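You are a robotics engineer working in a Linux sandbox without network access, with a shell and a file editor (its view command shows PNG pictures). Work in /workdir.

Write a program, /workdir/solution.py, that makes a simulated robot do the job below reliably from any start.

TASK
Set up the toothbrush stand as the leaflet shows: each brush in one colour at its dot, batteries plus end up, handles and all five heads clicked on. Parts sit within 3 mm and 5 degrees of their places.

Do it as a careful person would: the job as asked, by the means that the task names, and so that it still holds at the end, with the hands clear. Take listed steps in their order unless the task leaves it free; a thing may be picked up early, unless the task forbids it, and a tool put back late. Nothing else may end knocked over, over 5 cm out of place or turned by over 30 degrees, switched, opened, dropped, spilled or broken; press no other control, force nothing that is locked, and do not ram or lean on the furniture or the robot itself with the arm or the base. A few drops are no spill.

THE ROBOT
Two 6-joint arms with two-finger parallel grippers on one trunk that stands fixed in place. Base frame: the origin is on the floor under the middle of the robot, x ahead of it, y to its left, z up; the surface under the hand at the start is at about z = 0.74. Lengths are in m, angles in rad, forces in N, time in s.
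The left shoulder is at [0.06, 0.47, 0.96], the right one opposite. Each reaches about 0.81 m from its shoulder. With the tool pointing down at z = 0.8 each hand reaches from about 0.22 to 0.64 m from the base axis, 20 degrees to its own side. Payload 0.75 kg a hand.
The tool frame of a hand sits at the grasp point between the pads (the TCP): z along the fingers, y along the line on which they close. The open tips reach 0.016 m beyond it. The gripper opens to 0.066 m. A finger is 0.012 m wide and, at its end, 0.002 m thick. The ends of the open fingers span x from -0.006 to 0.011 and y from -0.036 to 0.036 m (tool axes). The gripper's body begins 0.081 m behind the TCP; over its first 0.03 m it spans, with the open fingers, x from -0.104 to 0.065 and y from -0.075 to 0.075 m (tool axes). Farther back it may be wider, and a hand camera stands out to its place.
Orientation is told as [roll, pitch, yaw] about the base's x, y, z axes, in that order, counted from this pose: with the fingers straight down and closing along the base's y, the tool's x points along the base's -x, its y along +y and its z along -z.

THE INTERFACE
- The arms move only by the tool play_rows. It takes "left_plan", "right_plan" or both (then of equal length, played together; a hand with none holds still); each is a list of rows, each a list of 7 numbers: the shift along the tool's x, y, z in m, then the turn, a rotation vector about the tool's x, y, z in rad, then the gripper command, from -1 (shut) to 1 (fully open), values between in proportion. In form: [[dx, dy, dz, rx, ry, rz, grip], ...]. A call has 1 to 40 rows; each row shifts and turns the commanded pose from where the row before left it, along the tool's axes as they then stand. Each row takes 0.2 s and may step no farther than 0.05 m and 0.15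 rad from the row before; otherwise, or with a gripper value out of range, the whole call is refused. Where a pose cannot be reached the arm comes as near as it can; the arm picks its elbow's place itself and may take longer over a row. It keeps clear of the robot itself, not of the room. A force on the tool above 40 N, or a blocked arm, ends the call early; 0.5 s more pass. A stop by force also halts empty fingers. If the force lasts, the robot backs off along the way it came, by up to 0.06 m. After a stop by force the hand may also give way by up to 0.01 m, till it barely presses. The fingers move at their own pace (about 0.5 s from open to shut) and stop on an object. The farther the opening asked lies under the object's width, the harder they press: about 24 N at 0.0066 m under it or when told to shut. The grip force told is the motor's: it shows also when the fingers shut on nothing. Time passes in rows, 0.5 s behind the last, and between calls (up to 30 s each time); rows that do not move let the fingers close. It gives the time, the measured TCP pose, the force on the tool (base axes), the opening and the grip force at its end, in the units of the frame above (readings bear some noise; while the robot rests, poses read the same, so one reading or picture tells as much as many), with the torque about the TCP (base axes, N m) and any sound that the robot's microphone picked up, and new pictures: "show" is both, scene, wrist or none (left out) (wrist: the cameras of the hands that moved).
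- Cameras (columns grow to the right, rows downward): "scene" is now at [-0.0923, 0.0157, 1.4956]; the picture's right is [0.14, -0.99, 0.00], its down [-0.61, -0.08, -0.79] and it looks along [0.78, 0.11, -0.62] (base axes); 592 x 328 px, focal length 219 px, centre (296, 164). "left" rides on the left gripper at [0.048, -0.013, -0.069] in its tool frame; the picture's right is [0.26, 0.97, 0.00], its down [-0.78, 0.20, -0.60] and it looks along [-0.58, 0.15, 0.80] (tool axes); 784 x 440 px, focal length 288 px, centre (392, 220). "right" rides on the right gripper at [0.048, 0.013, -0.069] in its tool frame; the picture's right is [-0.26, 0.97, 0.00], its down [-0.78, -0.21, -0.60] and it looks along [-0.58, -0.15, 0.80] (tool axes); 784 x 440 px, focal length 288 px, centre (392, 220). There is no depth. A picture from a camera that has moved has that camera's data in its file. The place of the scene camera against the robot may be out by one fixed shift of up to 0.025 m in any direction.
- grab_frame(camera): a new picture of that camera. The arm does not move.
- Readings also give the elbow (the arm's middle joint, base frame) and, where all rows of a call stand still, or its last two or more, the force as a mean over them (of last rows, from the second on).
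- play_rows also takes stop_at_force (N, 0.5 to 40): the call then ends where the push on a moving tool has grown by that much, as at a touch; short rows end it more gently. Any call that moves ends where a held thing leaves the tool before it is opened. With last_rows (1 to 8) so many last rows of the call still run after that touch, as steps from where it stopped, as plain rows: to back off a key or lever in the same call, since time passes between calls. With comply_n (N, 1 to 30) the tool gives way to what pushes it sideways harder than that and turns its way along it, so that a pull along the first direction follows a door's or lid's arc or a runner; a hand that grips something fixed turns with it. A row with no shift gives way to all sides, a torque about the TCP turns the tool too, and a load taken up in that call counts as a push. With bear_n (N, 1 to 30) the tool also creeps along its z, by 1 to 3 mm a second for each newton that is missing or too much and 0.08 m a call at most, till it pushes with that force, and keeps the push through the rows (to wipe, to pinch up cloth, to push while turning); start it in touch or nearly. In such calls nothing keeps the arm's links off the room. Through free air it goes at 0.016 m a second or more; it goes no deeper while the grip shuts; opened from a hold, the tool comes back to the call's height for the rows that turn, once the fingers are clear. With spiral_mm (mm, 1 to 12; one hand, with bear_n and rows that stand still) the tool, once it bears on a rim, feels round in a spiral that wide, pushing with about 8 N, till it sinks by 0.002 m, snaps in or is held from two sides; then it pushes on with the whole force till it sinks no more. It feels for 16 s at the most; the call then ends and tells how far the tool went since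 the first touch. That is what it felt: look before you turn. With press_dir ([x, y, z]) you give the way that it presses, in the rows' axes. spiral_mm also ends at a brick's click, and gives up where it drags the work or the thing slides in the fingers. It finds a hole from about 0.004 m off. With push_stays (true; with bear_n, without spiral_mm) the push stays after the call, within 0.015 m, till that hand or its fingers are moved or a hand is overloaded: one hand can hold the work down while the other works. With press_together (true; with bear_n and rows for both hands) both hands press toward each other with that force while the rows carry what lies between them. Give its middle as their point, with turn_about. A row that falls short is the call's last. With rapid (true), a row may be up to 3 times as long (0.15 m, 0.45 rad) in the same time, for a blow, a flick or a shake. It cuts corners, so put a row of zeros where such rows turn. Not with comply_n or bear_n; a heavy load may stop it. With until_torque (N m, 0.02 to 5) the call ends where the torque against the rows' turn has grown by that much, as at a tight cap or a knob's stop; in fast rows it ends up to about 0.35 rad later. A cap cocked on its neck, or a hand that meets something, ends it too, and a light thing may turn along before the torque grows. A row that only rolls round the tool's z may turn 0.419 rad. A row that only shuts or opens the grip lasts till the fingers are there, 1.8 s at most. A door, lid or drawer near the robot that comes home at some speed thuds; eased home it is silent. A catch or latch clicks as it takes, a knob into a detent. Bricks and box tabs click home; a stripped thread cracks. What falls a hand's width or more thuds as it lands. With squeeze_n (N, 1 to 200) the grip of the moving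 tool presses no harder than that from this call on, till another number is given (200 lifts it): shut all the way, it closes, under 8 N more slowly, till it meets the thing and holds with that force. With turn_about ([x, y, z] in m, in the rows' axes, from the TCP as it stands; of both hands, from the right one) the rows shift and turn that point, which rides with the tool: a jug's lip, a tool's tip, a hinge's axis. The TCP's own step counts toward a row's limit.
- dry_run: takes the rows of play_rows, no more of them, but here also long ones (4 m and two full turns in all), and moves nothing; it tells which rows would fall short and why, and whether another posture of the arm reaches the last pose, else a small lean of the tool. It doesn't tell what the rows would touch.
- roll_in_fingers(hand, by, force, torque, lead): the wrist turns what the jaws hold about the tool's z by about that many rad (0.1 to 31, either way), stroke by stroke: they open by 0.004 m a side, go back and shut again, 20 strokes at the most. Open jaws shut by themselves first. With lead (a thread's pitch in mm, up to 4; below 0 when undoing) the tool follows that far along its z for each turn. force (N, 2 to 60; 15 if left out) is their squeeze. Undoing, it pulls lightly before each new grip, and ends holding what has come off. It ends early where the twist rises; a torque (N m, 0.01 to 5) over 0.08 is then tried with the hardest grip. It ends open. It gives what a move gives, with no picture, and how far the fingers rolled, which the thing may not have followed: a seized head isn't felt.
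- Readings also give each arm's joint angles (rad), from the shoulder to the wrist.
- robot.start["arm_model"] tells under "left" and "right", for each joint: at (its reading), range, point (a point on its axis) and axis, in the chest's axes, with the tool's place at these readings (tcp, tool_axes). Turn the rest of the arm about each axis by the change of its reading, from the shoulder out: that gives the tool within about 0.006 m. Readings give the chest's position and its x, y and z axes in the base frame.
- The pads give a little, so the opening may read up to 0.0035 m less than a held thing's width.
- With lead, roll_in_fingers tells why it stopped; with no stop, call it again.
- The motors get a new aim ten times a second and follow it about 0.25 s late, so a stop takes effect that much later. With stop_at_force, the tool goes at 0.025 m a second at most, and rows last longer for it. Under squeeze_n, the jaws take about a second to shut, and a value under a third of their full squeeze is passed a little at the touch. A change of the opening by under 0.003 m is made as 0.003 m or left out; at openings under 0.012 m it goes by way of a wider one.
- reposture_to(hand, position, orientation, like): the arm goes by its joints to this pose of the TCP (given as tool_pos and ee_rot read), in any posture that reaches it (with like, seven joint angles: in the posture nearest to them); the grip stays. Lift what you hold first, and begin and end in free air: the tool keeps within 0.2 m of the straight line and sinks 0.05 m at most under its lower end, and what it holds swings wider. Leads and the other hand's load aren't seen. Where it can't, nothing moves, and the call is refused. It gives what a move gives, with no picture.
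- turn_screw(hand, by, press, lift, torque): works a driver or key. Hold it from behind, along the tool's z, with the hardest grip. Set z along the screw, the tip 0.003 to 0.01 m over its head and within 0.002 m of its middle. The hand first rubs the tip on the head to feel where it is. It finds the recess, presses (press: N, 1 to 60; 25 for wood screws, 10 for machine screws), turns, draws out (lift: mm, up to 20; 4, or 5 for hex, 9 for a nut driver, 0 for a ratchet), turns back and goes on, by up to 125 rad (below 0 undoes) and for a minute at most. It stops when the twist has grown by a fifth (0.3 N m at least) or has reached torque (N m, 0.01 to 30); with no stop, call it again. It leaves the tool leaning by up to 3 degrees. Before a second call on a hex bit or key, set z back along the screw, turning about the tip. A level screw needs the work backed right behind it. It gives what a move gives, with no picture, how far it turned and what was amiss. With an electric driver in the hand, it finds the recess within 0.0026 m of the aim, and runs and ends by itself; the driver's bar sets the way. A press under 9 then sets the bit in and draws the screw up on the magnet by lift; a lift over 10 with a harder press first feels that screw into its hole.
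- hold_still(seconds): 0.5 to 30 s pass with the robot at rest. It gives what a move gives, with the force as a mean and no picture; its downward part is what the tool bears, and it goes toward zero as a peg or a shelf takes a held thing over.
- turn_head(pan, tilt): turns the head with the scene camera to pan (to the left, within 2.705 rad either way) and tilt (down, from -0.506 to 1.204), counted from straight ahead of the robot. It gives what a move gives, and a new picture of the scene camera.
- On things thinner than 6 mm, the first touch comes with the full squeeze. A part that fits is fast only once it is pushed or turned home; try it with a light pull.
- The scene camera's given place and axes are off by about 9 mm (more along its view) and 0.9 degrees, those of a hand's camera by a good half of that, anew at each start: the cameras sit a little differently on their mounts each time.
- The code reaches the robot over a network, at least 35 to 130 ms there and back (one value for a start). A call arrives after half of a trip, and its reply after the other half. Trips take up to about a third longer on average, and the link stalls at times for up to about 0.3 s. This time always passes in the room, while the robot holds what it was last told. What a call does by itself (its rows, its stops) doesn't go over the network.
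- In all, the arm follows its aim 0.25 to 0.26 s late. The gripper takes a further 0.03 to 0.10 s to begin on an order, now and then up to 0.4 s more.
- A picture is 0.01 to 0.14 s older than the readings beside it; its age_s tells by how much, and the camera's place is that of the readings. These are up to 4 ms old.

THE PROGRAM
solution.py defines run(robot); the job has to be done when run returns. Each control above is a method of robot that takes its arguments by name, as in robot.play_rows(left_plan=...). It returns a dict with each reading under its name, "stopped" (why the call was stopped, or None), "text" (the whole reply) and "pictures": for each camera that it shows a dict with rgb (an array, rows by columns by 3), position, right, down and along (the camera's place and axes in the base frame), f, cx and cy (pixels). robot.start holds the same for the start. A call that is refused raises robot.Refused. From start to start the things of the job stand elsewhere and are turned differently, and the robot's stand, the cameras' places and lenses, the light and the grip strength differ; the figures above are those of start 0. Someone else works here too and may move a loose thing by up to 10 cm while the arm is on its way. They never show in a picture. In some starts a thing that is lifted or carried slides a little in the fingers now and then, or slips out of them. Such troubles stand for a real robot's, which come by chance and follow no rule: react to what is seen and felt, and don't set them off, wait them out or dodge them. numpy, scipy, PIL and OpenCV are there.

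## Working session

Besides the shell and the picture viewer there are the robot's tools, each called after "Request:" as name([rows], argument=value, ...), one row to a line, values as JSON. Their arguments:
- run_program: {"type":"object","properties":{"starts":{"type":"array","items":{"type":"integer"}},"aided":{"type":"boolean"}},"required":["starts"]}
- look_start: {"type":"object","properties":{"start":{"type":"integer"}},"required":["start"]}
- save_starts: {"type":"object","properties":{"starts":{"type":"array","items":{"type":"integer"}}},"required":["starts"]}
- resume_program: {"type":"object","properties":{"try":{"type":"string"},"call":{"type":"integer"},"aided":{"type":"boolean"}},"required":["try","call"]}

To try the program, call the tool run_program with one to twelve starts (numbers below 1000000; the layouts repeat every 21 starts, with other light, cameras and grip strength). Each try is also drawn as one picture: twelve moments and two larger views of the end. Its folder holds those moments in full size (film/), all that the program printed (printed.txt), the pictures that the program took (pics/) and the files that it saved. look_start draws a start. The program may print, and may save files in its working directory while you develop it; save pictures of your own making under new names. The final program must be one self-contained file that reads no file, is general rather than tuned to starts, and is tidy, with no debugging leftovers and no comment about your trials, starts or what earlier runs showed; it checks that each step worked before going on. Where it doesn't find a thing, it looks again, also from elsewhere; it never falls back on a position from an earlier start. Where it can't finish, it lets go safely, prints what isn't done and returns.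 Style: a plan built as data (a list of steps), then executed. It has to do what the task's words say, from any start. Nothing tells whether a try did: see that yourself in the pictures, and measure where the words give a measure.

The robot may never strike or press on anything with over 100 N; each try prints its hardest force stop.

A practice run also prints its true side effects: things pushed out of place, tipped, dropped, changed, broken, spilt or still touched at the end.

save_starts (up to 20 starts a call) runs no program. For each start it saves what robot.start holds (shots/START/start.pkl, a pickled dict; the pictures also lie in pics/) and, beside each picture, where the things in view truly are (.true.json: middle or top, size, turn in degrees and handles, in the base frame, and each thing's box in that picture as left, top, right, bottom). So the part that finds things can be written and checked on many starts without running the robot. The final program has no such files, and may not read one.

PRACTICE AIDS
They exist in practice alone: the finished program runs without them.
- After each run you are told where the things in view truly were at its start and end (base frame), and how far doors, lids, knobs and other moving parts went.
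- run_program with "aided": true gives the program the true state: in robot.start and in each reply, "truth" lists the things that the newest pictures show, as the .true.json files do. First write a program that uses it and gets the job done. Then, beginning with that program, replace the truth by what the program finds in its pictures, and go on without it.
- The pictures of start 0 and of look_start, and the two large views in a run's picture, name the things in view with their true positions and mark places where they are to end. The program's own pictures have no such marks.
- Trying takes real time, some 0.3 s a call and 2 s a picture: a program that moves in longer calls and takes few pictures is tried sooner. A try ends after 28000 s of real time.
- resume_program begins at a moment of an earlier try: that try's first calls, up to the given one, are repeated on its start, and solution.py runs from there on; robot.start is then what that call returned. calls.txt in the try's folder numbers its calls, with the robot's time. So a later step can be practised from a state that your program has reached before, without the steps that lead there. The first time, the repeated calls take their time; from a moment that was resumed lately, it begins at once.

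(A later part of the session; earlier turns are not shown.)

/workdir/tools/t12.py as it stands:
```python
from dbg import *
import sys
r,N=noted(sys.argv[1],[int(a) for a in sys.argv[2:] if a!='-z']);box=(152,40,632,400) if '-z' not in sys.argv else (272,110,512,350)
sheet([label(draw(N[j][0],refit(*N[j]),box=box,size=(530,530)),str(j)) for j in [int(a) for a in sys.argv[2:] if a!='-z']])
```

Request:
run_program(starts=[22,24,25,29,30,32,35,38,40,21], aided=true)

```text
start 22: the simulator could not run this start; take another

start 24: the simulator could not run this start; take another

start 25: the simulator could not run this start; take another

start 29: the simulator could not run this start; take another

start 30: the program ran to its end; ended at 2793 s after 1463 calls; force stops 0; side effects: none; picture: runs/021_start30/film.png
truly, at the start (base frame, m): toothbrush stand middle [0.449, 0.206, 0.759], turned -146.0 degrees; blue battery case middle [0.67, 0.622, 0.762], turned -133.0 degrees; battery middle [0.429, 0.694, 0.765], turned -136.0 degrees; blue marker ring middle [0.521, -0.194, 0.764], turned 96.0 degrees; pink battery case middle [0.649, 0.416, 0.762], turned -50.0 degrees; battery middle [0.689, 0.477, 0.765], turned 155.0 degrees; pink marker ring middle [0.51, -0.083, 0.764], turned 96.0 degrees; green battery case middle [0.395, 0.45, 0.762], turned -46.0 degrees; battery middle [0.666, 0.206, 0.765], turned -161.0 degrees; green marker ring middle [0.515, -0.138, 0.764], turned 96.0 degrees; dust hood middle [0.314, -0.118, 0.782], turned 109.0 degrees; rinsing cup middle [0.699, -0.059, 0.781], turned -164.0 degrees; toothpaste tube middle [0.437, -0.014, 0.801], turned 99.0 degrees; blue brush handle middle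 [0.587, 0.471, 0.8], turned -88.0 degrees; pink brush handle middle [0.583, 0.583, 0.8], turned -88.0 degrees; green brush handle middle [0.585, 0.527, 0.8], turned -88.0 degrees
truly, at the end (base frame, m): toothbrush stand middle [0.358, 0.061, 0.759], turned -150.0 degrees; blue marker ring middle [0.445, 0.112, 0.873], turned 117.0 degrees; pink battery case middle [0.397, 0.084, 0.772], turned 167.0 degrees; pink marker ring middle [0.397, 0.083, 0.872], turned 93.0 degrees; green battery case middle [0.349, 0.057, 0.772], turned 163.0 degrees; green marker ring middle [0.349, 0.057, 0.872], turned 109.0 degrees; dust hood middle [0.296, 0.026, 0.804], turned -150.0 degrees; rinsing cup middle [0.232, -0.011, 0.801], turned -84.0 degrees; toothpaste tube middle [0.471, 0.138, 0.829], turned -146.0 degrees; blue brush handle middle [0.445, 0.112, 0.841], turned -152.0 degrees; pink brush handle middle [0.397, 0.084, 0.84], turned -149.0 degrees; green brush handle middle [0.349, 0.057, 0.84], turned -150.0 degrees; brush head middle [0.349, 0.058, 0.912], turned -149.0 degrees; brush head middle [0.396, 0.085, 0.914], turned -146.0 degrees; handle board middle [0.528, 0.526, 0.749], turned -88.0 degrees
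0.2 0.1 4.4]
  [1404]pre tube m0.44/0.41 n198 [-0.1  0.6  0.6] [0.2 0.1 0.3]
 at [ 0.13 -0.94 -0.08]
 grip [-0.6 -0.3 -1.5  0.2  0.7 -0.5] 11.5 8.2
TROUBLE Trouble('the fingers missed the tube') 1407
MARK 19 1407
STEP cup cup cup [('right', 2.7, 56, 56)] call 1407 t2687 cpu433
  [1412]pre cup m0.89/0.89 n94 [ 1.3 -1.6 -0.4] [-0.5  0.6  0.2]
  [1416]pre cup m0.77/0.77 n108 [ 0.8  0.9 -0.4] [-0.4  0.4  1.2]
 at [ 2.79 -0.51  2.86]
  [1418]pre cup m0.76/0.76 n109 [-0.7 -0.7 -0.4] [-0.7  1.  -0.1]
 at [ 5.9  -0.56  2.73]
  [1420]pre cup m0.71/0.71 n103 [-0.6 -0.2 -0. ] [-0.6  1.   0.1]
 at [ 7.57 -0.58  2.87]
  [1422]pre cup m0.74/0.74 n104 [-0.6 -0.4  0.2] [-0.5  0.9 -0. ]
 at [ 7.14 -0.49  2.66]
TROUBLE Trouble('the fingers did not get round the cup') 1423
STEP cup cup cup [('right', 3.2, 56, 57)] call 1427 t2725 cpu434
  [1429]pre cup m0.91/0.91 n84 [-2.1 -1.4  0.7] [-0.4  0.6  0.1]
  [1433]pre cup m0.73/0.73 n106 [ 1.3  0.7 -0.1] [-0.3  0.3 -1.4]
 at [-1.47 -0.21  2.  ]
  [1435]pre cup m0.75/0.75 n106 [-0.2 -0.1 -0.2] [-0.4  0.2 -0.1]
 at [-1.45  0.97  0.17]
 grip [ 1.1 -0.1  0.7 -2.5 -2.4 -0.7] 56.9 9.5
 lift [2.0, 1.1, -3.5] [ -1.25  -2.11 -11.4 ]
  [1439]held cup m0.71/0.71 n97 [ 0.1 -0.1  0.2] [ 0.1 -0.2 -0.2]
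  [1442]held cup m0.81/0.81 n93 [ 0.1  0.  -1.1] [ 0.   1.3 -0.2]
  [1442]stand stand m0.86/0.30 n1 [-0.   0.1  0.1] [-0.  0. -0.]
 miss [ -1.18   1.95 -23.5 ] [ 1.6  0.8 -0. ]
  [1447]held cup m0.77/0.77 n93 [0. 0. 0.] [-0.  -0.1  0. ]
  [1447]stand stand m0.98/0.49 n2 [-0.   0.   0.1] [ 0.  0. -0.]
 miss [  0.53   0.18 -11.59] [-0.1 -0.3 -0. ]
   8:6.7(0) [-0.8 -0.6]   7:6.4(0) [-1.1 -0.5]   0N:2.7(2) [-1.4 -1.1] 
  [1451]held cup m0.70/0.70 n91 [-0.   0.  -0.2] [0.  0.3 0. ]
  [1451]stand stand m0.72/0.73 n10 [-0.7  0.8 -0.1] [-0. -0. -0.]
 miss [ 0.94  2.69 -3.01] [ 0.7 -0.1 -0. ]
   0N:0.1(1) [-0.6  1.3]    4N:-0.3(10) [-0.3  3.2] 
  [1455]held cup m0.68/0.68 n90 [ 1.1  0.5 -2.4] [-0.1 -0.8  0.4]
  [1455]stand stand m0.75/0.59 n5 [-0.1  0.2  0.4] [-0.  0. -0.]
 miss [ 1.35 -2.51 -0.04] [-1.1 -0.9 -0. ]
  [1458]stand stand m0.63/0.70 n33 [-0.8  0.5 -0.6] [-0.  0. -0.]
  [1458]base cup m0.91/0.91 n73 [-0. -1. -0.] [ 0.6  0.3 -0. ]
 sits cup 0.91 0.91 [ 0.2  -1.46 -0.  ]
TRUE rinsing cup [-0.9 -0.6  0. ] yaw 66.0 tilt 0 stand [0.358, 0.061] -150.0
Not done: the head at the blue socket did not click
Not done: head at the blue socket: the head was not found
Not done: tube at the tube socket: the fingers missed the tube
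END call 1463 t2793 cpu438

start 32: the program ran to its end; ended at 2954 s after 1454 calls; force stops 0; side effects: none; picture: runs/021_start32/film.png
truly, at the start (base frame, m): toothbrush stand middle [0.408, -0.005, 0.759], turned -128.0 degrees; blue battery case middle [0.426, 0.327, 0.762], turned 10.0 degrees; battery middle [0.59, 0.171, 0.765], turned -175.0 degrees; blue marker ring middle [0.393, -0.358, 0.764], turned 90.0 degrees; pink battery case middle [0.654, 0.172, 0.762], turned 133.0 degrees; battery middle [0.653, 0.064, 0.765], turned 36.0 degrees; pink marker ring middle [0.393, -0.246, 0.764], turned 90.0 degrees; green battery case middle [0.421, 0.283, 0.762], turned -91.0 degrees; battery middle [0.716, 0.217, 0.765], turned 52.0 degrees; green marker ring middle [0.393, -0.302, 0.764], turned 90.0 degrees; dust hood middle [0.587, -0.286, 0.782], turned 108.0 degrees; rinsing cup middle [0.638, 0.004, 0.781], turned 95.0 degrees; toothpaste tube middle [0.66, -0.21, 0.801], turned -22.0 degrees; blue brush handle middle [0.633, 0.282, 0.8], turned -73.0 degrees; pink brush handle middle [0.601, 0.39, 0.8], turned -73.0 degrees; green brush handle middle [0.617, 0.336, 0.8], turned -73.0 degrees
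truly, at the end (base frame, m): toothbrush stand middle [0.408, -0.005, 0.759], turned -128.0 degrees; blue battery case middle [0.469, 0.074, 0.772], turned -115.0 degrees; blue marker ring middle [0.469, 0.075, 0.872], turned 164.0 degrees; pink battery case middle [0.435, 0.031, 0.772], turned 46.0 degrees; pink marker ring middle [0.435, 0.03, 0.872], turned 151.0 degrees; green battery case middle [0.402, -0.012, 0.772], turned 134.0 degrees; dust hood middle [0.364, -0.061, 0.804], turned -127.0 degrees; rinsing cup middle [0.318, -0.12, 0.801], turned 105.0 degrees; toothpaste tube middle [0.504, 0.12, 0.817], turned -128.0 degrees; blue brush handle middle [0.469, 0.074, 0.84], turned -126.0 degrees; pink brush handle middle [0.435, 0.031, 0.84], turned -124.0 degrees; green brush handle middle [0.402, -0.012, 0.84], turned -131.0 degrees; brush head middle [0.401, -0.011, 0.912], turned -139.0 degrees; brush head middle [0.291, -0.027, 0.747], turned 171.0 degrees; peg board middle [0.418, -0.303, 0.752], turned -88.0 degrees; handle board middle [0.561, 0.319, 0.749], turned -73.0 degrees
0.72 -14.43] [-0.  -0.2  0.1]
   12:11.2(1) [ 0.6 -0.5]   11:5.6(0) [-1.3 -0.1]
  [1408]held tube m0.56/0.58 n166 [-0.1  0.3 -0.2] [-0.1  0.7 -0.1]
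  [1408]stand stand m0.95/0.94 n131 [-1.6 -0.2 -0.9] [-0.1  0.1 -0. ]
 miss [ 1.89 -0.1  -5.81] [-0.6 -0.  -0.3]
   0N:3.9(0) [-0.4 -0.2]    0N:2.5(1) [-0.4 -0.2]    0N:2.1(2) [-0.2 -0.3]    4N:-1.3(4) [-0.1  0.5]    4N:-1.4(6) [-0.1  0.4] 
  [1415]held tube m0.66/0.67 n160 [-0.7  0.3  0.4] [-0.3 -0.2 -0.2]
  [1415]stand stand m0.91/0.90 n136 [-1.  -0.3 -1. ] [-0.1  0.1 -0. ]
 miss [0.03 0.72 1.03] [ 0.4  0.2 -0.5]
  [1418]stand stand m0.99/0.99 n143 [-0.8 -0.2 -0.9] [-0.1  0.1 -0. ]
  [1418]base tube m0.55/0.55 n129 [0.1 0.3 1.5] [-0.   0.3 -0. ]
 sits tube 0.55 0.55 [0.34 0.29 1.49]
TRUE toothpaste tube [-0.1 -1.3 -0. ] yaw 0.0 tilt 0 stand [0.408, -0.005] -128.0
MARK 19 1419
STEP cup cup cup [('left', 1.7, 48, 56)] call 1419 t2881 cpu463
  [1422]pre cup m0.85/0.85 n106 [-3.5  1.1 -0.2] [-0.1  0.9 -0. ]
  [1426]pre cup m0.76/0.76 n134 [ 0.6 -0.2 -0.1] [ 0.4  0.7 -0. ]
 at [ 0.19 -0.81  0.76]
 grip [ 0.1 -0.4 -0.  -3.9  2.9  1.5] 55.4 9.4
 lift [7.9, -6.0, -3.5] [-1.24  1.03 -5.91]
  [1430]held cup m0.71/0.71 n119 [ 0.4 -0.2 -0.6] [ 0.   0.8 -0.1]
  [1434]held cup m0.54/0.54 n117 [-0.1  0.1  0.2] [-0.  -0.2  0.1]
  [1434]stand stand m0.86/0.92 n39 [-0.2  0.   1. ] [-0. -0. -0.]
 miss [  1.33  -0.8  -20.8 ] [-0.2 -0.3  0. ]
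  [1438]held cup m0.51/0.51 n115 [-0.1 -0.   0. ] [ 0.  -0.1 -0. ]
  [1438]stand stand m0.88/0.94 n50 [0.3 0.1 0.9] [ 0.  -0.  -0.1]
 miss [ -0.01   0.17 -11.05] [0.2 0.3 0. ]
   8:6.2(1) [-0.2  0.2]   7:6.1(1) [-0.   0.1]   0N:6.1(2) [ 0.3 -0.7]    4N:-1.3(4) [-1.   0.8] 
  [1443]held cup m0.54/0.54 n105 [-0.4 -0.3  0.5] [ 0.1 -0.4 -0.2]
  [1443]stand stand m0.85/0.92 n70 [-0.1  0.   0.6] [ 0. -0.  0.]
 miss [ 0.87 -0.68  1.11] [ 0.2 -0.2 -0. ]
   4N:-4.3(6) [-0.2  0.3] 
  [1446]held cup m0.54/0.54 n107 [-2.2  0.1 -2.4] [-0.1  0.   0.1]
  [1446]stand stand m0.86/0.93 n79 [-0.2 -0.   0.8] [-0.  -0.   0.1]
 miss [ 0.87 -0.35  1.04] [ 0.2 -0.6  0. ]
  [1449]stand stand m0.92/0.95 n153 [-0.2  0.1  1. ] [-0.  -0.   0.1]
  [1449]base cup m0.77/0.77 n97 [-0.6 -0.  -0.8] [-0.4 -0.2 -0. ]
 sits cup 0.77 0.77 [-0.73  0.21 -0.78]
TRUE rinsing cup [ 0.  -0.1 -0. ] yaw -127.0 tilt 0 stand [0.408, -0.005] -128.0
Not done: the head at the blue socket did not click
Not done: head at the blue socket: the head was not found
Not done: head at the pink socket: the head was not found
END call 1454 t2954 cpu466

start 35: the program ran to its end; ended at 2588 s after 1257 calls; force stops 0; side effects: none; picture: runs/021_start35/film.png
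truly, at the start (base frame, m): toothbrush stand middle [0.534, 0.036, 0.759], turned -93.0 degrees; blue battery case middle [0.443, 0.222, 0.762], turned -152.0 degrees; battery middle [0.624, 0.221, 0.765], turned -109.0 degrees; blue marker ring middle [0.419, -0.42, 0.764], turned 106.0 degrees; pink battery case middle [0.458, 0.463, 0.762], turned -56.0 degrees; battery middle [0.439, 0.125, 0.765], turned 97.0 degrees; pink marker ring middle [0.388, -0.312, 0.764], turned 106.0 degrees; green battery case middle [0.423, 0.313, 0.762], turned -27.0 degrees; battery middle [0.642, 0.179, 0.765], turned -94.0 degrees; green marker ring middle [0.404, -0.366, 0.764], turned 106.0 degrees; dust hood middle [0.497, -0.202, 0.782], turned 100.0 degrees; rinsing cup middle [0.724, -0.466, 0.781], turned 79.0 degrees; toothpaste tube middle [0.344, 0.027, 0.801], turned -8.0 degrees; blue brush handle middle [0.599, 0.288, 0.8], turned -88.0 degrees; pink brush handle middle [0.595, 0.399, 0.8], turned -88.0 degrees; green brush handle middle [0.597, 0.343, 0.8], turned -88.0 degrees
truly, at the end (base frame, m): toothbrush stand middle [0.534, 0.036, 0.759], turned -93.0 degrees; blue battery case middle [0.539, 0.136, 0.772], turned 110.0 degrees; blue marker ring middle [0.539, 0.136, 0.872], turned 25.0 degrees; pink marker ring middle [0.536, 0.082, 0.872], turned 170.0 degrees; dust hood middle [0.53, -0.036, 0.804], turned 86.0 degrees; rinsing cup middle [0.523, -0.111, 0.805], turned 98.0 degrees; toothpaste tube middle [0.542, 0.193, 0.817], turned -95.0 degrees; blue brush handle middle [0.539, 0.136, 0.84], turned -92.0 degrees; pink brush handle middle [0.536, 0.081, 0.84], turned -94.0 degrees; green brush handle middle [0.533, 0.026, 0.84], turned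 -96.0 degrees; brush head middle [0.531, 0.026, 0.912], turned -98.0 degrees; brush head middle [0.535, 0.081, 0.912], turned -97.0 degrees; brush head middle [0.204, -0.004, 0.747], turned 108.0 degrees; brush head middle [0.283, -0.166, 0.747], turned -4.0 degrees; brush head middle [0.336, 0.151, 0.747], turned 30.0 degrees; peg board middle [0.432, -0.358, 0.752], turned -75.0 degrees
1206]held tube m0.62/0.64 n129 [ 0.5 -0.1 -0.9] [-0.4 -0.7 -0.7]
  [1206]stand stand m0.88/0.88 n105 [0.1 0.4 0.1] [-0.  0.  0.]
 miss [ 0.29  0.58 -1.21] [ 1.   0.1 -0.9]
  [1209]stand stand m0.92/0.96 n125 [-2.1 -0.1 -1. ] [ 0.   0.  -0.3]
  [1209]base tube m0.46/0.45 n127 [-0.1 -0.1  1.2] [-0.4  0.1 -0. ]
 sits tube 0.46 0.45 [-0.    0.31  1.2 ]
TRUE toothpaste tube [ 0.3 -0.2  0. ] yaw -2.0 tilt 0 stand [0.534, 0.036] -93.0
MARK 19 1210
STEP cup cup cup [('right', 0.1, 24, 56)] call 1210 t2492 cpu379
  [1215]pre cup m0.92/0.92 n119 [ 1.7 -0.5  0.9] [0.5 0.6 0.1]
  [1219]pre cup m0.84/0.84 n142 [ 0.6  0.1 -0.6] [0.5 0.2 0.1]
 at [-1.24 -1.06 -1.56]
 grip [ 0.7 -0.6 -0.  -1.6 -0.1  2.6] 55.4 8.4
 lift [6.9, 1.6, -2.4] [ 0.38 -0.01 -1.61]
  [1223]held cup m0.82/0.82 n125 [-0.4  0.5  0.4] [-0.3  0.2  0.2]
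  [1226]held cup m0.58/0.58 n123 [-0.1  0.   0. ] [ 0.   0.1 -0. ]
  [1226]stand stand m0.97/0.97 n18 [ 1.4 -0.5  0.4] [ 0.  0. -0.]
 miss [  0.5    2.52 -21.26] [0.6 0.3 0. ]
  [1231]held cup m0.60/0.60 n124 [ 0.1 -0.1 -0.2] [ 0.1  0.1 -0. ]
  [1231]stand stand m0.90/0.92 n21 [ 0.6 -0.5  1. ] [ 0.  0. -0.]
 miss [ -2.07  -1.36 -10.85] [ 0.1 -0.1 -0. ]
  [1236]held cup m0.59/0.59 n125 [-0.  -0.   0.1] [ 0.  -0.1 -0. ]
  [1236]stand stand m1.00/1.00 n25 [ 1.1 -0.5  1.6] [ 0.1  0.  -0.1]
 miss [ 0.89 -0.32 -8.15] [ 0.2 -0.2 -0. ]
   7:7.0(1) [-1.3  0.8]   7:6.8(0) [-0.1  0.2]   0N:6.4(2) [ 2.2 -0.1]    4N:4.3(7) [0.4 0.4]    4N:3.1(10) [0.4 0.2] 
  [1242]held cup m0.62/0.62 n115 [-2.8 -0.6 -0.8] [ 0.3 -2.4 -0.2]
  [1242]stand stand m1.00/1.00 n25 [ 1.3 -0.5  1.5] [ 0.1  0.  -0.1]
 miss [-3.11 -0.28 -5.05] [-0.3  2.9  0. ]
   0N:6.1(-0) [1.6 1. ]    4N:6.9(-1) [1.6 1. ]    8N:0.7(9) [-0.5  0.3]    4N:-3.4(8) [-0.5  0.2]    4N:-3.5(10) [-0.1  0.2] 
  [1249]held cup m0.16/0.16 n106 [ 1.4 -0.5  0. ] [-0.5  2.3  0.3]
  [1249]slip cup m0.25/0.25 n112 [-5.3  1.4 -7. ] [-1.5 -3.9  0.3]
  [1249]stand stand m1.00/1.00 n31 [ 0.9 -0.1  1.6] [ 0.1  0.  -0.1]
 miss [-3.36 -1.55  2.11] [-0.3  1.   0. ]
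  [1252]stand stand m0.88/0.82 n41 [0.7 0.1 2.1] [ 0.  0. -0.]
  [1252]base cup m0.43/0.43 n107 [-2.6 -0.2  0.2] [1.9 0.4 0. ]
 sits cup 0.43 0.43 [-2.29 -1.59  0.22]
TRUE rinsing cup [ 1.4 -3.3  4. ] yaw -169.0 tilt 13 stand [0.534, 0.036] -93.0
Not done: head at the blue socket: the head was not found
Not done: head at the hood socket: no way to bring the head to its place
Not done: head at the hood socket: no way to bring the head to its place
END call 1257 t2588 cpu382

start 38: the simulator could not run this start; take another

start 40: the simulator could not run this start; take another

start 21: the program ran to its end; ended at 78 s after 65 calls; force stops 0; side effects: none; picture: runs/021_start21/film.png
truly, at the start (base frame, m): toothbrush stand middle [0.578, -0.061, 0.759], turned -89.0 degrees; blue battery case middle [0.443, 0.003, 0.762], turned -178.0 degrees; battery middle [0.528, 0.441, 0.765], turned 96.0 degrees; blue marker ring middle [0.397, -0.451, 0.764], turned 83.0 degrees; pink battery case middle [0.42, 0.117, 0.762], turned 39.0 degrees; battery middle [0.379, 0.188, 0.765], turned -35.0 degrees; pink marker ring middle [0.411, -0.34, 0.764], turned 83.0 degrees; green battery case middle [0.42, 0.18, 0.762], turned 6.0 degrees; battery middle [0.377, 0.35, 0.765], turned -138.0 degrees; green marker ring middle [0.404, -0.396, 0.764], turned 83.0 degrees; dust hood middle [0.684, -0.254, 0.782], turned 73.0 degrees; rinsing cup middle [0.428, -0.13, 0.781], turned -119.0 degrees; toothpaste tube middle [0.653, -0.434, 0.801], turned -97.0 degrees; blue brush handle middle [0.664, 0.204, 0.8], turned -85.0 degrees; pink brush handle middle [0.654, 0.315, 0.8], turned -85.0 degrees; green brush handle middle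 [0.659, 0.26, 0.8], turned -85.0 degrees
truly, at the end (base frame, m): toothbrush stand middle [0.578, -0.061, 0.759], turned -89.0 degrees; blue battery case middle [0.443, 0.003, 0.762], turned -178.0 degrees; battery middle [0.528, 0.441, 0.765], turned 96.0 degrees; blue marker ring middle [0.397, -0.451, 0.764], turned 83.0 degrees; pink battery case middle [0.42, 0.117, 0.762], turned 39.0 degrees; battery middle [0.379, 0.188, 0.765], turned -35.0 degrees; pink marker ring middle [0.411, -0.34, 0.764], turned 83.0 degrees; green battery case middle [0.42, 0.18, 0.762], turned 6.0 degrees; battery middle [0.377, 0.35, 0.765], turned -138.0 degrees; green marker ring middle [0.404, -0.396, 0.764], turned 83.0 degrees; dust hood middle [0.684, -0.254, 0.782], turned 73.0 degrees; rinsing cup middle [0.428, -0.13, 0.781], turned -119.0 degrees; toothpaste tube middle [0.653, -0.434, 0.801], turned -97.0 degrees; blue brush handle middle [0.664, 0.204, 0.8], turned -85.0 degrees; pink brush handle middle [0.654, 0.315, 0.8], turned -85.0 degrees; green brush handle middle [0.659, 0.26, 0.8], turned -85.0 degrees
Not done: the rest of the job: the stand was not found
END call 65 t78 cpu12
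```

```bash
cd /workdir/runs; ls -d 021*; ls 021_start22 021_start30 2>&1 | head -20; for s in 30 32 35; do echo == $s; grep -E "STEP|TRUE|TROUBLE|AGAIN|drag|found|DOUBT|NOT H|stopped" 021_start$s/printed.txt | cut -c1-150 | sed -e 's/ stand \[.*//' -e 's/ t[0-9]* cpu.*//' | awk '/^STEP/{printf "\n%s", $0; next}{printf " | %s", $0}'; done
```

```text
021_start21
021_start22
021_start24
021_start25
021_start29
021_start30
021_start32
021_start35
021_start38
021_start40
021_start22:
pics
printed.txt
solution.py

021_start30:
calls.txt
film
film.png
log.pkl
pics
printed.txt
solution.py
== 30
 | drag 0.8 [   0.37    0.07 -149.45] [((-17.5, 0), 9)] [] |  dragged 0.0313 [-10.17  -8.79  -1.34  -5.15   8.09 -12.07] [5.8, 0.4, -2.6] |  found [0.36 0.06] -150.17340583722165 | drag -0.3 [   0.36    0.06 -150.17] [] []
STEP case blue blue case [('left', 0.8, 24, 26)] call 137 | TRUE blue battery case [-0.3  0.2  0. ] yaw -122.0 tilt 0
STEP case pink pink case [('left', 0.6, 8, 26)] call 173 | TRUE pink battery case [-0.3 -0.4  0. ] yaw -49.0 tilt 0
STEP case green green case [('left', 0.5, 8, 26)] call 210 | TRUE green battery case [-1.1 -0.5  0. ] yaw -46.0 tilt 0
STEP battery blue battery [('left', 0.8, 8, 14)] call 244 | TRUE battery [-0.8 -0.7  0.5] yaw -129.0 tilt 0
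STEP battery pink battery [('left', 1.1, 16, 14)] call 282 | TRUE battery [0.2 0.4 0.5] yaw -172.0 tilt 0
STEP battery green battery [('left', 1.3, 32, 14)] call 323 | AGAIN | TRUE battery [-0.6  0.3  0.5] yaw -9.0 tilt 0
STEP handle blue blue handle [('left', 0.0, 16, 24)] call 377 | TRUE blue brush handle [-0.3  0.2 -0. ] yaw 1.0 tilt 0
STEP handle pink pink handle [('left', 0.0, 16, 24)] call 416 | TRUE pink brush handle [ 0.2  0.4 -0. ] yaw 0.0 tilt 0
STEP handle green green handle [('left', 0.0, 16, 24)] call 459 | TRUE green brush handle [ 0.3 -0.2 -0. ] yaw 0.0 tilt 0
STEP ring blue blue ring [('right', 2.3, 40, 22)] call 507 |    4N:6.5(7) [0.8 0.4]    8N:6.0(15) [ 1.1 -0.6] AGAIN | NOT HOME | NOT HOME | NOT HOME | AGAIN |    4N:6.8(2) [-0.6 -1. ]    8N:6.6(12) [-0.3 -1.2] AGAIN |    25:20.9(-0) [-1.3 -0.8]   20:23.4(1) [-0.5  0.3]   15:20.3(1) [-0.1  1. ]AGAIN |    4N:6.6(4) [0.9 0.9]    8N:6.4(13) [ 0.2 -0.5] AGAIN |    25:32.3(-0) [0.  1.4]AGAIN | TROUBLE Trouble('the blue ring did not go in') 650
STEP ring blue blue ring [('right', 4.0, 40, 22)] call 668 | TROUBLE Lost('the blue ring is not where it was') 672
STEP ring blue blue ring [('right', 3.9, 40, 22)] call 684 | TRUE blue marker ring [-1.2  0.7  0. ] yaw -90.0 tilt 0
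STEP ring pink pink ring [('right', 0.4, 24, 22)] call 722 | TRUE pink marker ring [-1.1  0.1  1. ] yaw -123.0 tilt 0
STEP ring green green ring [('right', 0.2, 16, 22)] call 757 | NOT HOME | TRUE green marker ring [-0.6  0.3  0. ] yaw -98.0 tilt 0
STEP head blue head [('right', 1.2, 48, 12)] call 800 | NOT HOME | NOT HOME | NOT HOME | DOUBT | TROUBLE Lost('the head is not where it was') 847 | TROUBLE DeadEnd('the head was not found') 996
STEP head pink head [('right', 0.5, 32, 12)] call 996 | TRUE brush head [ -71.4  203.9 -124. ] yaw 63.0 tilt 0
STEP head green head [('right', 0.3, 24, 12)] call 1031 | TRUE brush head [-126.4  203.9 -124. ] yaw 63.0 tilt 0
STEP head hood head [('right', 0.1, 24, 12)] call 1065 |    4N:17.3(11) [-1.3  0.5]    8N:17.2(18) [-1.3  0.6]    12N:17.2(22) [-1.4  0.6]    16N:16.9(31) [-2.2  0.5] AGAIN |    4N:16.7(8) [-1.8  0.5]    8N:16.7(18) [-1.7  0.7]    12N:16.7(25) [-1.8  0.7]    16N:16.6(32) [-1.7  0.7] AGAIN | AGAIN | AGAIN | AGAIN | TRUE brush head [-0.4 -0.2  0. ] yaw -1.0 tilt 2
STEP head hood head [('right', 0.7, 24, 12)] call 1169 | TRUE brush head [0.1 0.7 0. ] yaw 1.0 tilt 1
STEP hood hood hood [('right', 0.9, 32, 40)] call 1212 | TRUE dust hood [-0.3 -0.7 -0.3] yaw 0.0 tilt 0
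STEP tube tube tube [('left', 0.9, 16, 8)] call 1254 | TROUBLE Trouble('the fingers missed the tube') 1272
STEP tube tube tube [('left', 0.8, 16, 8)] call 1279 | DOUBT | TROUBLE Lost('the tube is not where it was') 1335
STEP tube tube tube [('left', 0.1, 8, 8)] call 1348 | TROUBLE Trouble('the fingers missed the tube') 1358
STEP tube tube tube [('left', 0.1, 8, 8)] call 1365 | TROUBLE Trouble('the fingers missed the tube') 1375
STEP tube tube tube [('left', 0.1, 8, 8)] call 1382 | TROUBLE Trouble('the fingers missed the tube') 1391
STEP tube tube tube [('left', 0.1, 8, 8)] call 1398 | TROUBLE Trouble('the fingers missed the tube') 1407
STEP cup cup cup [('right', 2.7, 56, 56)] call 1407 | TROUBLE Trouble('the fingers did not get round the cup') 1423
STEP cup cup cup [('right', 3.2, 56, 57)] call 1427 | TRUE rinsing cup [-0.9 -0.6  0. ] yaw 66.0 tilt 0 | Not done: head at the blue socket: the head was not found== 32
 | drag -0.3 [   0.4    -0.   -127.28] [] []
STEP case blue blue case [('left', 0.5, 8, 26)] call 100 | TRUE blue battery case [-0.6 -1.2 -0. ] yaw 15.0 tilt 0
STEP case pink pink case [('left', 0.9, 24, 26)] call 140 | TRUE pink battery case [ 0.  -0.9 -0. ] yaw 172.0 tilt 0
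STEP case green green case [('left', 0.5, 8, 26)] call 178 | TRUE green battery case [-0.   0.2 -0. ] yaw -94.0 tilt 0
STEP battery blue battery [('left', 0.9, 8, 14)] call 230 | TRUE battery [ 0.2 -0.6  0.5] yaw -66.0 tilt 0
STEP battery pink battery [('left', 1.9, 32, 14)] call 271 | TRUE battery [ 0.8 -0.3  0.5] yaw -169.0 tilt 0
STEP battery green battery [('left', 2.0, 40, 14)] call 314 | AGAIN | TRUE battery [-0.   0.2  0.5] yaw 80.0 tilt 0
STEP handle blue blue handle [('left', 0.0, 16, 24)] call 380 | TROUBLE Trouble('the fingers did not get round the blue handle') 394
STEP handle blue blue handle [('left', 0.0, 16, 24)] call 401 | TRUE blue brush handle [ 0.2 -0.6 -0. ] yaw 2.0 tilt 0
STEP handle pink pink handle [('left', 0.0, 16, 24)] call 442 | TRUE pink brush handle [-0.6 -0.1 -0. ] yaw 0.0 tilt 0
STEP handle green green handle [('left', 0.0, 16, 24)] call 482 | TROUBLE Trouble('the fingers did not get round the green handle') 496
STEP handle green green handle [('left', 0.0, 16, 24)] call 503 | TRUE green brush handle [-0.   0.2 -0. ] yaw 0.0 tilt 0
STEP ring blue blue ring [('right', 1.0, 32, 22)] call 542 |    25:20.8(-1) [-0.2 -0.2]   20:17.2(0) [-0.3 -0.4]   15:17.4(1) [0.1 0.7]   11:17.2(1) [0.3 1.3]AGAIN | TRUE blue marker ring [ 0.8 -1.4 -0. ] yaw -60.0 tilt 0
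STEP ring pink pink ring [('right', 0.3, 24, 22)] call 593 | TRUE pink marker ring [ 0.2  0.5 -0. ] yaw -83.0 tilt 0
STEP ring green green ring [('right', 0.2, 8, 22)] call 630 | TRUE green marker ring [-0.   0.2 -0. ] yaw -170.0 tilt 0
STEP head blue head [('right', 0.7, 40, 12)] call 671 | NOT HOME | NOT HOME | NOT HOME | AGAIN | NOT HOME | NOT HOME | NOT HOME | DOUBT | TROUBLE Lost('the head is not where it was') 751 | TROUBLE DeadEnd('the head was not found') 896
STEP head pink head [('right', 0.3, 24, 12)] call 896 | TROUBLE Trouble('the head has slid too far in the fingers') 921
STEP head pink head [('left', 0.2, 16, 12)] call 937 | TROUBLE Lost('the head is not where it was') 941 | TROUBLE DeadEnd('the head was not found') 1083
STEP head green head [('right', 0.2, 16, 12)] call 1083
STEP head hood head [('right', 0.0, 16, 12)] call 1127 | AGAIN
STEP head hood head [('right', 0.0, 16, 12)] call 1189
STEP hood hood hood [('right', 1.0, 24, 40)] call 1225 | TRUE dust hood [-0.3 -0.2 -0.3] yaw 1.0 tilt 0
STEP tube tube tube [('right', 0.3, 32, 8), ('left', 0.3, 32, 8)] call 1268
STEP tube tube tube [('left', 0.3, 32, 8)] call 1298 | TROUBLE Trouble('the fingers missed the tube') 1312
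STEP tube tube tube [('left', 0.3, 32, 8)] call 1319 | TROUBLE Trouble('the fingers missed the tube') 1333
STEP tube tube tube [('left', 0.3, 32, 8)] call 1340 | TROUBLE Trouble('the fingers missed the tube') 1351
STEP tube tube tube [('left', 0.3, 32, 8)] call 1358 | TROUBLE Trouble('the fingers missed the tube') 1371
STEP tube tube tube [('left', 0.3, 32, 8)] call 1378 | TRUE toothpaste tube [-0.1 -1.3 -0. ] yaw 0.0 tilt 0
STEP cup cup cup [('left', 1.7, 48, 56)] call 1419 | TRUE rinsing cup [ 0.  -0.1 -0. ] yaw -127.0 tilt 0 | Not done: head at the blue socket: the head was not found | Not done: head at the pink socket: the head was not found== 35
 | drag 0.5 [  0.53   0.03 -93.65] [] []
STEP case blue blue case [('left', 0.5, 8, 26)] call 106 | AGAIN | TRUE blue battery case [-0.1 -0.2  0. ] yaw -154.0 tilt 0
STEP case pink pink case [('left', 0.6, 16, 26)] call 159 | TRUE pink battery case [-0.  -0.4  0. ] yaw -55.0 tilt 0
STEP case green green case [('left', 0.8, 24, 26)] call 198 | TRUE green battery case [ 0.  -0.5  0. ] yaw -30.0 tilt 0
STEP battery blue battery [('left', 0.8, 8, 14)] call 235 | TRUE battery [-0.2  0.8  0.5] yaw 80.0 tilt 0
STEP battery pink battery [('left', 0.9, 16, 14)] call 278 | TRUE battery [ 1.  -0.3  0.5] yaw -49.0 tilt 0
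STEP battery green battery [('left', 1.1, 24, 14)] call 320 | TRUE battery [1.  0.6 0.5] yaw -10.0 tilt 0
STEP handle blue blue handle [('left', 0.0, 16, 24)] call 359 | TRUE blue brush handle [ 0.9 -0.2  0. ] yaw 1.0 tilt 0
STEP handle pink pink handle [('left', 0.0, 16, 24)] call 402 | TRUE pink brush handle [ 1.  -0.3  0. ] yaw -1.0 tilt 0
STEP handle green green handle [('left', 0.1, 24, 24)] call 446 | TRUE green brush handle [ 0.  -0.5  0. ] yaw -1.0 tilt 0
STEP ring blue blue ring [('right', 5.0, 15, 22), ('left', 4.9, 15, 22)] call 488
STEP ring blue blue ring [('left', 2.8, 24, 22)] call 518 | TRUE blue marker ring [0.8 0.8 0. ] yaw 118.0 tilt 0
STEP ring pink pink ring [('right', 4.1, 48, 22)] call 557 | TRUE pink marker ring [0.9 0.7 0. ] yaw -96.0 tilt 0
STEP ring green green ring [('right', 0.9, 32, 22)] call 595 | NOT HOME | TRUE green marker ring [-1.   0.5  0. ] yaw -82.0 tilt 0
STEP head blue head [('right', 0.1, 8, 12), ('left', 1.5, 40, 12)] call 637
STEP head blue head [('left', 1.0, 40, 12)] call 661 | TROUBLE Lost('the head is not where it was') 667
STEP head blue head [('right', 0.6, 24, 12), ('left', 1.0, 24, 12)] call 674
STEP head blue head [('left', 1.0, 24, 12)] call 703 |    4N:21.2(7) [ 2.1 -1.2]    8N:21.3(16) [ 2.9 -1. ]    12N:20.8(20) [1.6 1. ]    16N:20.6(27) [2.  1.3] AGAIN | AGAIN | AGAIN | AGAIN |    4N:21.3(6) [ 0.3 -0.1]    8N:21.1(13) [-0.1 -0.3]    12N:20.7(21) [ 0.6 -0.5]    16N:20.6(24) [1.1 0. ] AGAIN |    4N:21.4(7) [0.2 0.3]    8N:21.1(8) [ 1.  -1.2]    12N:20.9(22) [0.9 1.6]    16N:20.7(23) [-0.1  2.2] AGAIN | TROUBLE Trouble('the head did not go in') 817
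STEP head blue head [('left', 0.2, 16, 12)] call 833 | TROUBLE Lost('the head is not where it was') 837
STEP head blue head [('right', 0.6, 24, 12), ('left', 1.0, 24, 12)] call 844
STEP head blue head [('left', 1.1, 24, 12)] call 869 | TROUBLE Lost('the head is not where it was') 874 | TROUBLE DeadEnd('the head was not found') 1013
STEP head pink head [('right', 1.1, 48, 12)] call 1013
STEP head green head [('right', 0.7, 40, 12)] call 1066 |    4N:17.9(6) [ 0.7 -0.9]    8N:17.5(15) [ 0.9 -0.5]    12N:17.4(19) [ 1.2 -0.7]    16N:17.0(25) [ 0.8 -0.6] AGAIN | TROUBLE DeadEnd('no way to bring the head to its place') 1130 | TROUBLE DeadEnd('no way to bring the head to its place') 1130
STEP hood hood hood [('right', 1.3, 48, 40)] call 1130 | TRUE dust hood [ 0.6 -0.2 -0.3] yaw 179.0 tilt 0
STEP tube tube tube [('left', 0.0, 16, 8)] call 1170 | TRUE toothpaste tube [ 0.3 -0.2  0. ] yaw -2.0 tilt 0
STEP cup cup cup [('right', 0.1, 24, 56)] call 1210 | TRUE rinsing cup [ 1.4 -3.3  4. ] yaw -169.0 tilt 13 | Not done: head at the blue socket: the head was not found
```

```bash
cd /workdir/runs; for s in 21 22 24 25 29 30 32 35 38 40; do d=021_start$s; echo $s $(ls $d/pics | wc -l) $(wc -l < $d/printed.txt) $(stat -c %y $d/solution.py | cut -c12-19) $(ls -t $d/pics/* | tail -1 | xargs stat -c %y | cut -c12-19) $(ls -t $d/pics/* | head -1 | xargs stat -c %y | cut -c12-19); done; for s in 22 24 25 29 38 40; do tail -n 3 021_start$s/printed.txt | cut -c1-200; done; for d in 019*; do echo $d $(ls $d/pics | wc -l) $(stat -c %y $d/solution.py | cut -c12-19) $(ls -t $d/pics/* | tail -1 | xargs stat -c %y | cut -c12-19) $(ls -t $d/pics/* | head -1 | xargs stat -c %y | cut -c12-19); done; df -h /workdir | tail -1; free -g | head -2; du -sh /workdir/runs
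```

```text
21 48 2 03:59:10 00:00:00 00:00:00
22 68 1 03:58:58 00:00:00 00:00:00
24 66 0 03:59:10 00:00:00 00:00:00
25 68 1 03:58:58 00:00:00 00:00:00
29 70 1 03:58:58 00:00:00 00:00:00
30 704 944 03:59:23 00:00:00 00:00:00
32 756 870 03:59:09 00:00:00 00:00:00
35 592 761 03:59:10 00:00:00 00:00:00
38 70 0 03:58:58 00:00:00 00:00:00
40 68 0 03:59:24 00:00:00 00:00:00
True []
True []
True []
019_start0 1088 00:27:30 00:00:00 00:00:00
019_start11 568 00:27:29 00:00:00 00:00:00
019_start13 678 00:27:29 00:00:00 00:00:00
019_start2 440 00:27:30 00:00:00 00:00:00
/dev/vda        252G  4.0G   78G   5% /
               total        used        free      shared  buff/cache   available
Mem:               3           0           3           0           0           3
2.5G	/workdir/runs
```

```bash
cd /workdir/runs; for d in 021_start22 021_start30 021_start32 021_start35 021_start21 019_start11 019_start13 019_start0 018_*; do echo $d; stat -c '  %y %n' $d/printed.txt $d/film.png $d/log.pkl $d/solution.py 2>/dev/null | cut -c1-21,38-; done 2>/dev/null | head -50; ls 021_start22/pics | tail -3; ls 021_start38/pics | tail -3
```

```text
021_start22
  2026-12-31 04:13:05 021_start22/printed.txt
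  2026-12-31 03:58:58 021_start22/solution.py
021_start30
  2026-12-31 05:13:09 021_start30/printed.txt
  1970-01-01 00:00:00 021_start30/film.png
  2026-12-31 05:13:09 021_start30/log.pkl
  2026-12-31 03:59:23 021_start30/solution.py
021_start32
  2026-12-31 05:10:26 021_start32/printed.txt
  1970-01-01 00:00:00 021_start32/film.png
  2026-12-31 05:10:25 021_start32/log.pkl
  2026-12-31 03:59:09 021_start32/solution.py
021_start35
  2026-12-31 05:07:22 021_start35/printed.txt
  1970-01-01 00:00:00 021_start35/film.png
  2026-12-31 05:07:22 021_start35/log.pkl
  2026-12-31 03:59:10 021_start35/solution.py
021_start21
  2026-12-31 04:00:44 021_start21/printed.txt
  1970-01-01 00:00:00 021_start21/film.png
  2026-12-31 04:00:44 021_start21/log.pkl
  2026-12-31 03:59:10 021_start21/solution.py
019_start11
  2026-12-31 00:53:55 019_start11/printed.txt
  1970-01-01 00:00:00 019_start11/film.png
  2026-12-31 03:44:53 019_start11/log.pkl
  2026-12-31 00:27:29 019_start11/solution.py
019_start13
  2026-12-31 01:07:29 019_start13/printed.txt
  1970-01-01 00:00:00 019_start13/film.png
  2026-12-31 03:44:52 019_start13/log.pkl
  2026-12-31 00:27:29 019_start13/solution.py
019_start0
  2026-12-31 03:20:01 019_start0/printed.txt
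  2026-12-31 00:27:30 019_start0/solution.py
018_start11
  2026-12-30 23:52:51 018_start11/printed.txt
  1970-01-01 00:00:00 018_start11/film.png
  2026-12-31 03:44:51 018_start11/log.pkl
  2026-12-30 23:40:33 018_start11/solution.py
018_start13
  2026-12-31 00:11:00 018_start13/printed.txt
  1970-01-01 00:00:00 018_start13/film.png
  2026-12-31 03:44:51 018_start13/log.pkl
  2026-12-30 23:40:33 018_start13/solution.py
111_left.png
114_left.json
114_left.png
115_left.png
118_left.json
118_left.png
```

```bash
cd /workdir/runs; dmesg 2>/dev/null | grep -i -c "out of memory"; sed -n '/STEP head blue/,/TROUBLE/p' 021_start30/printed.txt | cut -c1-260 | head -44; echo; sed -n '/STEP head hood.*1065/,/TRUE/p' 021_start30/printed.txt | grep -v "stand stand" | cut -c1-230 | head -64
```

```text
0
STEP head blue head [('right', 1.2, 48, 12)] call 800 t1479 cpu253
  [803]board peg board m0.56/0.69 n363 [-0.9  0.5 -0.1] [ 0.1 -0.2  0. ]
  [803]pre head m0.59/0.59 n109 [ 0.1 -0.   0.7] [ 0.1 -0.2 -0. ]
  [807]pre head m0.54/0.54 n169 [ 0.2 -1.2  1. ] [-0.1 -0.2 -0. ]
 at [0.19 0.39 0.09]
 grip [ 0.2  0.1 -0.2  0.3 -0.3 -0.4] 13.7 33.7
 lift [5.4, 1.1, -4.0] [-2.68 -0.29 -3.57]
  [811]held head m0.54/0.54 n47 [ 0.2  0.  -2.4] [ 0.6 -1.9 -0.7]
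  [815]held head m0.73/0.73 n41 [ 0.3  0.2 -0. ] [-0.5  1.3  0.5]
  [815]stand stand m1.00/0.35 n1 [ 0. -0.  0.] [ 0. -0. -0.]
  [815]base blue handle m0.58/0.00 n32 [ 0.1  0.2 -0. ] [-0.4  0.1  0. ]
 miss [  0.12   1.67 -31.81] [-0.1 -1.7  0.1]
  [820]held head m0.74/0.74 n43 [ 0.   0.  -0.1] [ 0.1 -0.2 -0.1]
  [820]stand stand m1.00/0.61 n3 [0.  0.1 0. ] [ 0. -0.  0.]
  [820]base blue handle m0.63/0.00 n41 [ 0.2  0.1 -0. ] [-0.4  0.1 -0. ]
 miss [  0.69   1.2  -21.86] [ 0.2  0.2 -0.1]
   19:18.6(1) [-2.6  1.5]   18:18.8(2) [-1.1  0.8]   0N:18.9(2) [ 0.8 -0.4]    4N:18.1(11) [ 2.5 -0.1]    8N:-0.8(4) [ 1.5 -3.3] 
  [826]held head m0.36/0.36 n24 [-0.6 -0.6  2.8] [ 0.1  1.6 -0.1]
  [826]slip head m0.35/0.35 n40 [-2.  -0.9 -2.7] [ 1.  -3.5 -1.1]
  [826]stand stand m0.77/0.77 n16 [1.4 3.3 3.7] [ 0. -0.  0.]
  [826]base blue handle m0.43/0.00 n28 [ 0.3 -0.5 -0. ] [0.8 0.4 0. ]
 miss [-1.83  4.15  6.09] [ 3.6 -1.5  0.1]
   4N:-11.3(2) [ 3.1 -3. ]    4N:-12.9(7) [ 3.6 -2.6] 
  [830]held head m0.14/0.14 n17 [ 0.2  0.5 -0.6] [ 0.1 -0.9 -0.1]
  [830]slip head m0.44/0.44 n18 [-6.9  1.8  8.7] [-2.6  7.9  3. ]
  [830]stand stand m1.00/0.35 n1 [-0.3 -0.2 -0.5] [-0.  0.  0.]
  [830]base blue handle m0.19/0.00 n45 [ 0.2 -1.1 -0.3] [0.5 0.1 0. ]
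 miss [-17.43  -6.21   8.15] [ 0.5 -8.2 -0.4]
NOT HOME

  [832]held head m0.33/0.33 n15 [ 0.2 -0.1 -0.2] [ 0.2 -0.1 -0.3]
  [832]slip head m0.42/0.42 n15 [ 2.7  0.4 -0.3] [ 0.6 -2.9 -0.7]
  [832]stand stand m0.33/0.20 n3 [-0.2 -0.1 -0.3] [-0.  0.  0.]
  [832]base blue handle m0.17/0.00 n40 [ 0.8 -0.5  0.1] [0.1 0.4 0. ]
 miss [-17.23  -4.2    8.62] [ 0.4 -7.7 -0.3]
NOT HOME

  [834]held head m0.35/0.35 n17 [-0.1 -0.1  0. ] [ 0.   0.3 -0.1]
  [834]stand stand m0.64/0.55 n6 [-0.3  0.3 -0.3] [-0.  0.  0.]
  [834]base blue handle m0.14/0.00 n39 [ 0.  -0.5 -0. ] [0.2 0.  0. ]
 miss [-19.26  -3.53   8.23] [ 0.8 -8.1 -0.4]
NOT HOME
  [837]stand stand m1.00/1.00 n11 [-0.2 -0.1 -0.3] [-0.  0. -0.]
  [837]base head m0.26/0.26 n93 [0.7 0.5 0.2] [-0.2 -0.  -0. ]

STEP head hood head [('right', 0.1, 24, 12)] call 1065 t2045 cpu399
  [1068]board peg board m0.75/0.86 n270 [-1.2 -1.2  0.6] [-0.5  0.1  0. ]
  [1068]pre head m0.75/0.77 n104 [0.2 0.  0.7] [-0.4 -0.5 -0. ]
  [1072]pre head m0.50/0.50 n174 [ 1.   0.1 -0. ] [-0.4  0.3 -0. ]
 at [ 0.69 -0.04  0.01]
 grip [ 0.1  0.1 -0.1 -4.1 -1.9  0.1] 13.7 33.3
 lift [6.2, 4.8, -2.3] [0.88 1.68 0.81]
  [1076]held head m0.86/0.86 n51 [ 1.2  0.9 -4.8] [ 0.4 -2.8 -0.2]
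  [1079]held head m0.54/0.54 n48 [-0.3 -0.4  1.5] [-0.1  0.9  0. ]
  [1079]slip head m0.55/0.55 n46 [ 0.  -0.2  0.7] [-0.5  2.6  0.2]
 miss [ -0.58   2.11 -29.91] [-0.3 -0.6  0. ]
  [1084]held head m0.39/0.39 n53 [-0.1 -0.1  0.8] [-0.3 -0.1  0.1]
  [1084]slip head m0.39/0.39 n50 [ 0.2  0.2 -0.6] [-0.6  1.4  0.3]
 miss [  0.89  -1.29 -20.86] [-0.4 -0.   0.2]
   17:17.7(2) [-1.1  0.6]   0N:17.7(7) [-1.1  0.7]    4N:17.7(13) [-1.1  1. ]    8N:17.7(19) [-1.2  1. ] 
  [1089]held head m0.35/0.35 n51 [0.1 0.  0.1] [-0.2 -0.   0.1]
  [1089]slip head m0.34/0.34 n54 [ 0.2  0.1 -1.1] [ 0.5 -1.7 -0.2]
 miss [  1.43  -0.38 -17.52] [ 0.2  0.3 -1. ]
   4N:17.3(11) [-1.3  0.5]    8N:17.2(18) [-1.3  0.6]    12N:17.2(22) [-1.4  0.6]    16N:16.9(31) [-2.2  0.5] AGAIN
  [1100]held head m0.33/0.33 n51 [ 0.  -0.1  0.3] [ 0.4  0.4 -0.2]
  [1100]slip head m0.34/0.34 n51 [ 0.3  0.1 -1. ] [ 0.5  0.7 -0.2]
 miss [  1.3    1.26 -17.29] [ 0.6 -0.6  0.1]
   17:17.1(4) [-0.5  0.4]   16:17.0(11) [-0.6  0.6]   0N:17.0(12) [-0.7  0.6]    4N:17.0(17) [-0.8  0.4]    8N:17.0(19) [-0.8  0.4] 
  [1106]held head m0.34/0.34 n54 [ 0.1  0.1 -0.4] [-0.6 -1.2  0.3]
 miss [  0.96  -0.41 -17.46] [-0.4  1.7 -0.7]
   4N:16.7(8) [-1.8  0.5]    8N:16.7(18) [-1.7  0.7]    12N:16.7(25) [-1.8  0.7]    16N:16.6(32) [-1.7  0.7] AGAIN
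  [1116]held head m0.41/0.41 n51 [-0.1 -0.1  0.4] [ 0.4  0.3 -0.2]
 miss [  0.88  -0.27 -20.39] [ 0.1  0.6 -0.1]
   18:20.2(1) [0.1 1.7]   16:18.6(0) [0.8 3.3]   0N:18.1(4) [0.8 3.2]    4N:18.1(13) [0.6 3.3]    8N:18.1(15) [0.6 3.3] 
  [1122]held head m0.38/0.38 n53 [ 0.1  0.  -0.1] [ 0.4  1.  -0.2]
 miss [  0.65  -3.61 -18.32] [-0.3 -0.5 -0.8]
AGAIN
  [1127]held head m0.38/0.38 n51 [-0.1 -0.   0.2] [-0.5 -0.2  0.2]
 miss [ -0.89   0.73 -19.74] [ 0.  -0.8  0.1]
   17:17.9(1) [ 0.8 -0.3]   16:17.8(4) [0.4 0.6]   0N:17.9(10) [0.3 0.6]    4N:17.9(12) [0.3 0.5]    8N:17.9(17) [0.4 0.5] 
  [1133]held head m0.37/0.37 n51 [ 0.1  0.  -0.3] [ 0.4  0.2 -0.2]
 miss [ -1.63  -0.44 -18.08] [ 0.3  0.4 -0.4]
AGAIN
  [1138]held head m0.40/0.40 n52 [-0.1 -0.   0.2] [-0.4 -1.   0.2]
 miss [  0.17  -0.74 -19.15] [ 0.   0.8 -0. ]
   18:17.9(3) [-0.2  0.4]   16:18.0(4) [0.1 0.9]   0N:17.9(8) [0.2 1. ]    4N:18.0(12) [0.3 1. ]    8N:18.0(19) [0.3 1. ] 
  [1144]held head m0.35/0.35 n51 [-0.2 -0.1  0.5] [ 0.2 -0.8 -0.1]
 miss [ -0.82  -2.07 -17.71] [ 0.4  0.9 -0.6]
AGAIN
  [1151]held head m0.41/0.41 n51 [ 0.2  0.1 -0.7] [-0.3  1.2  0.1]
 miss [  0.96   3.47 -20.12] [ 0.3 -0.5 -0.1]
   18:18.3(1) [ 0.1 -0.1]   16:17.3(3) [-0.7  0.3]   0N:14.6(2) [-2.2  1. ]    0N:13.6(4) [-2.1  1.1]    0N:13.3(6) [-2.1  1.1] 
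  [1157]held head m0.36/0.36 n54 [-0.1 -0.   0.7] [-0.1 -0.1  0.1]
 miss [  2.2    0.21 -12.74] [-0.2  0.2  0.1]
   4N:8.3(6) [-2.5  0.1]    4N:6.5(14) [-2.4  0.5]    4N:6.3(15) [-2.4  0.5]    8N:5.2(21) [-2.2  0.3]    8N:4.7(21) [-2.3  0.2]    12N:0.9(21) [-2.8  0.5] snap
  [1165]held head m0.28/0.28 n18 [-1.6 -0.3  2.2] [ 0.6  3.4 -0.3]
  [1165]slip head m0.33/0.33 n12 [-2.6 -0.3  3. ] [-0.7  3.3  0.3]
 miss [0.24 0.89 0.53] [ 1.  -2.8 -0.6]
  [1168]base head m0.59/0.59 n85 [ 0.5 -1.1 -0.7] [-1.4  0.5 -0. ]
 sits head 0.59 0.59 [ 0.87 -0.23 -0.74]
TRUE brush head [-0.4 -0.2  0. ] yaw -1.0 tilt 2 stand [0.358, 0.061] -150.0
```

```bash
cd /workdir/tools; python t12.py 021_start30 820 826 1076 1084 1133 1157 -z
```

```text
(no output)
```

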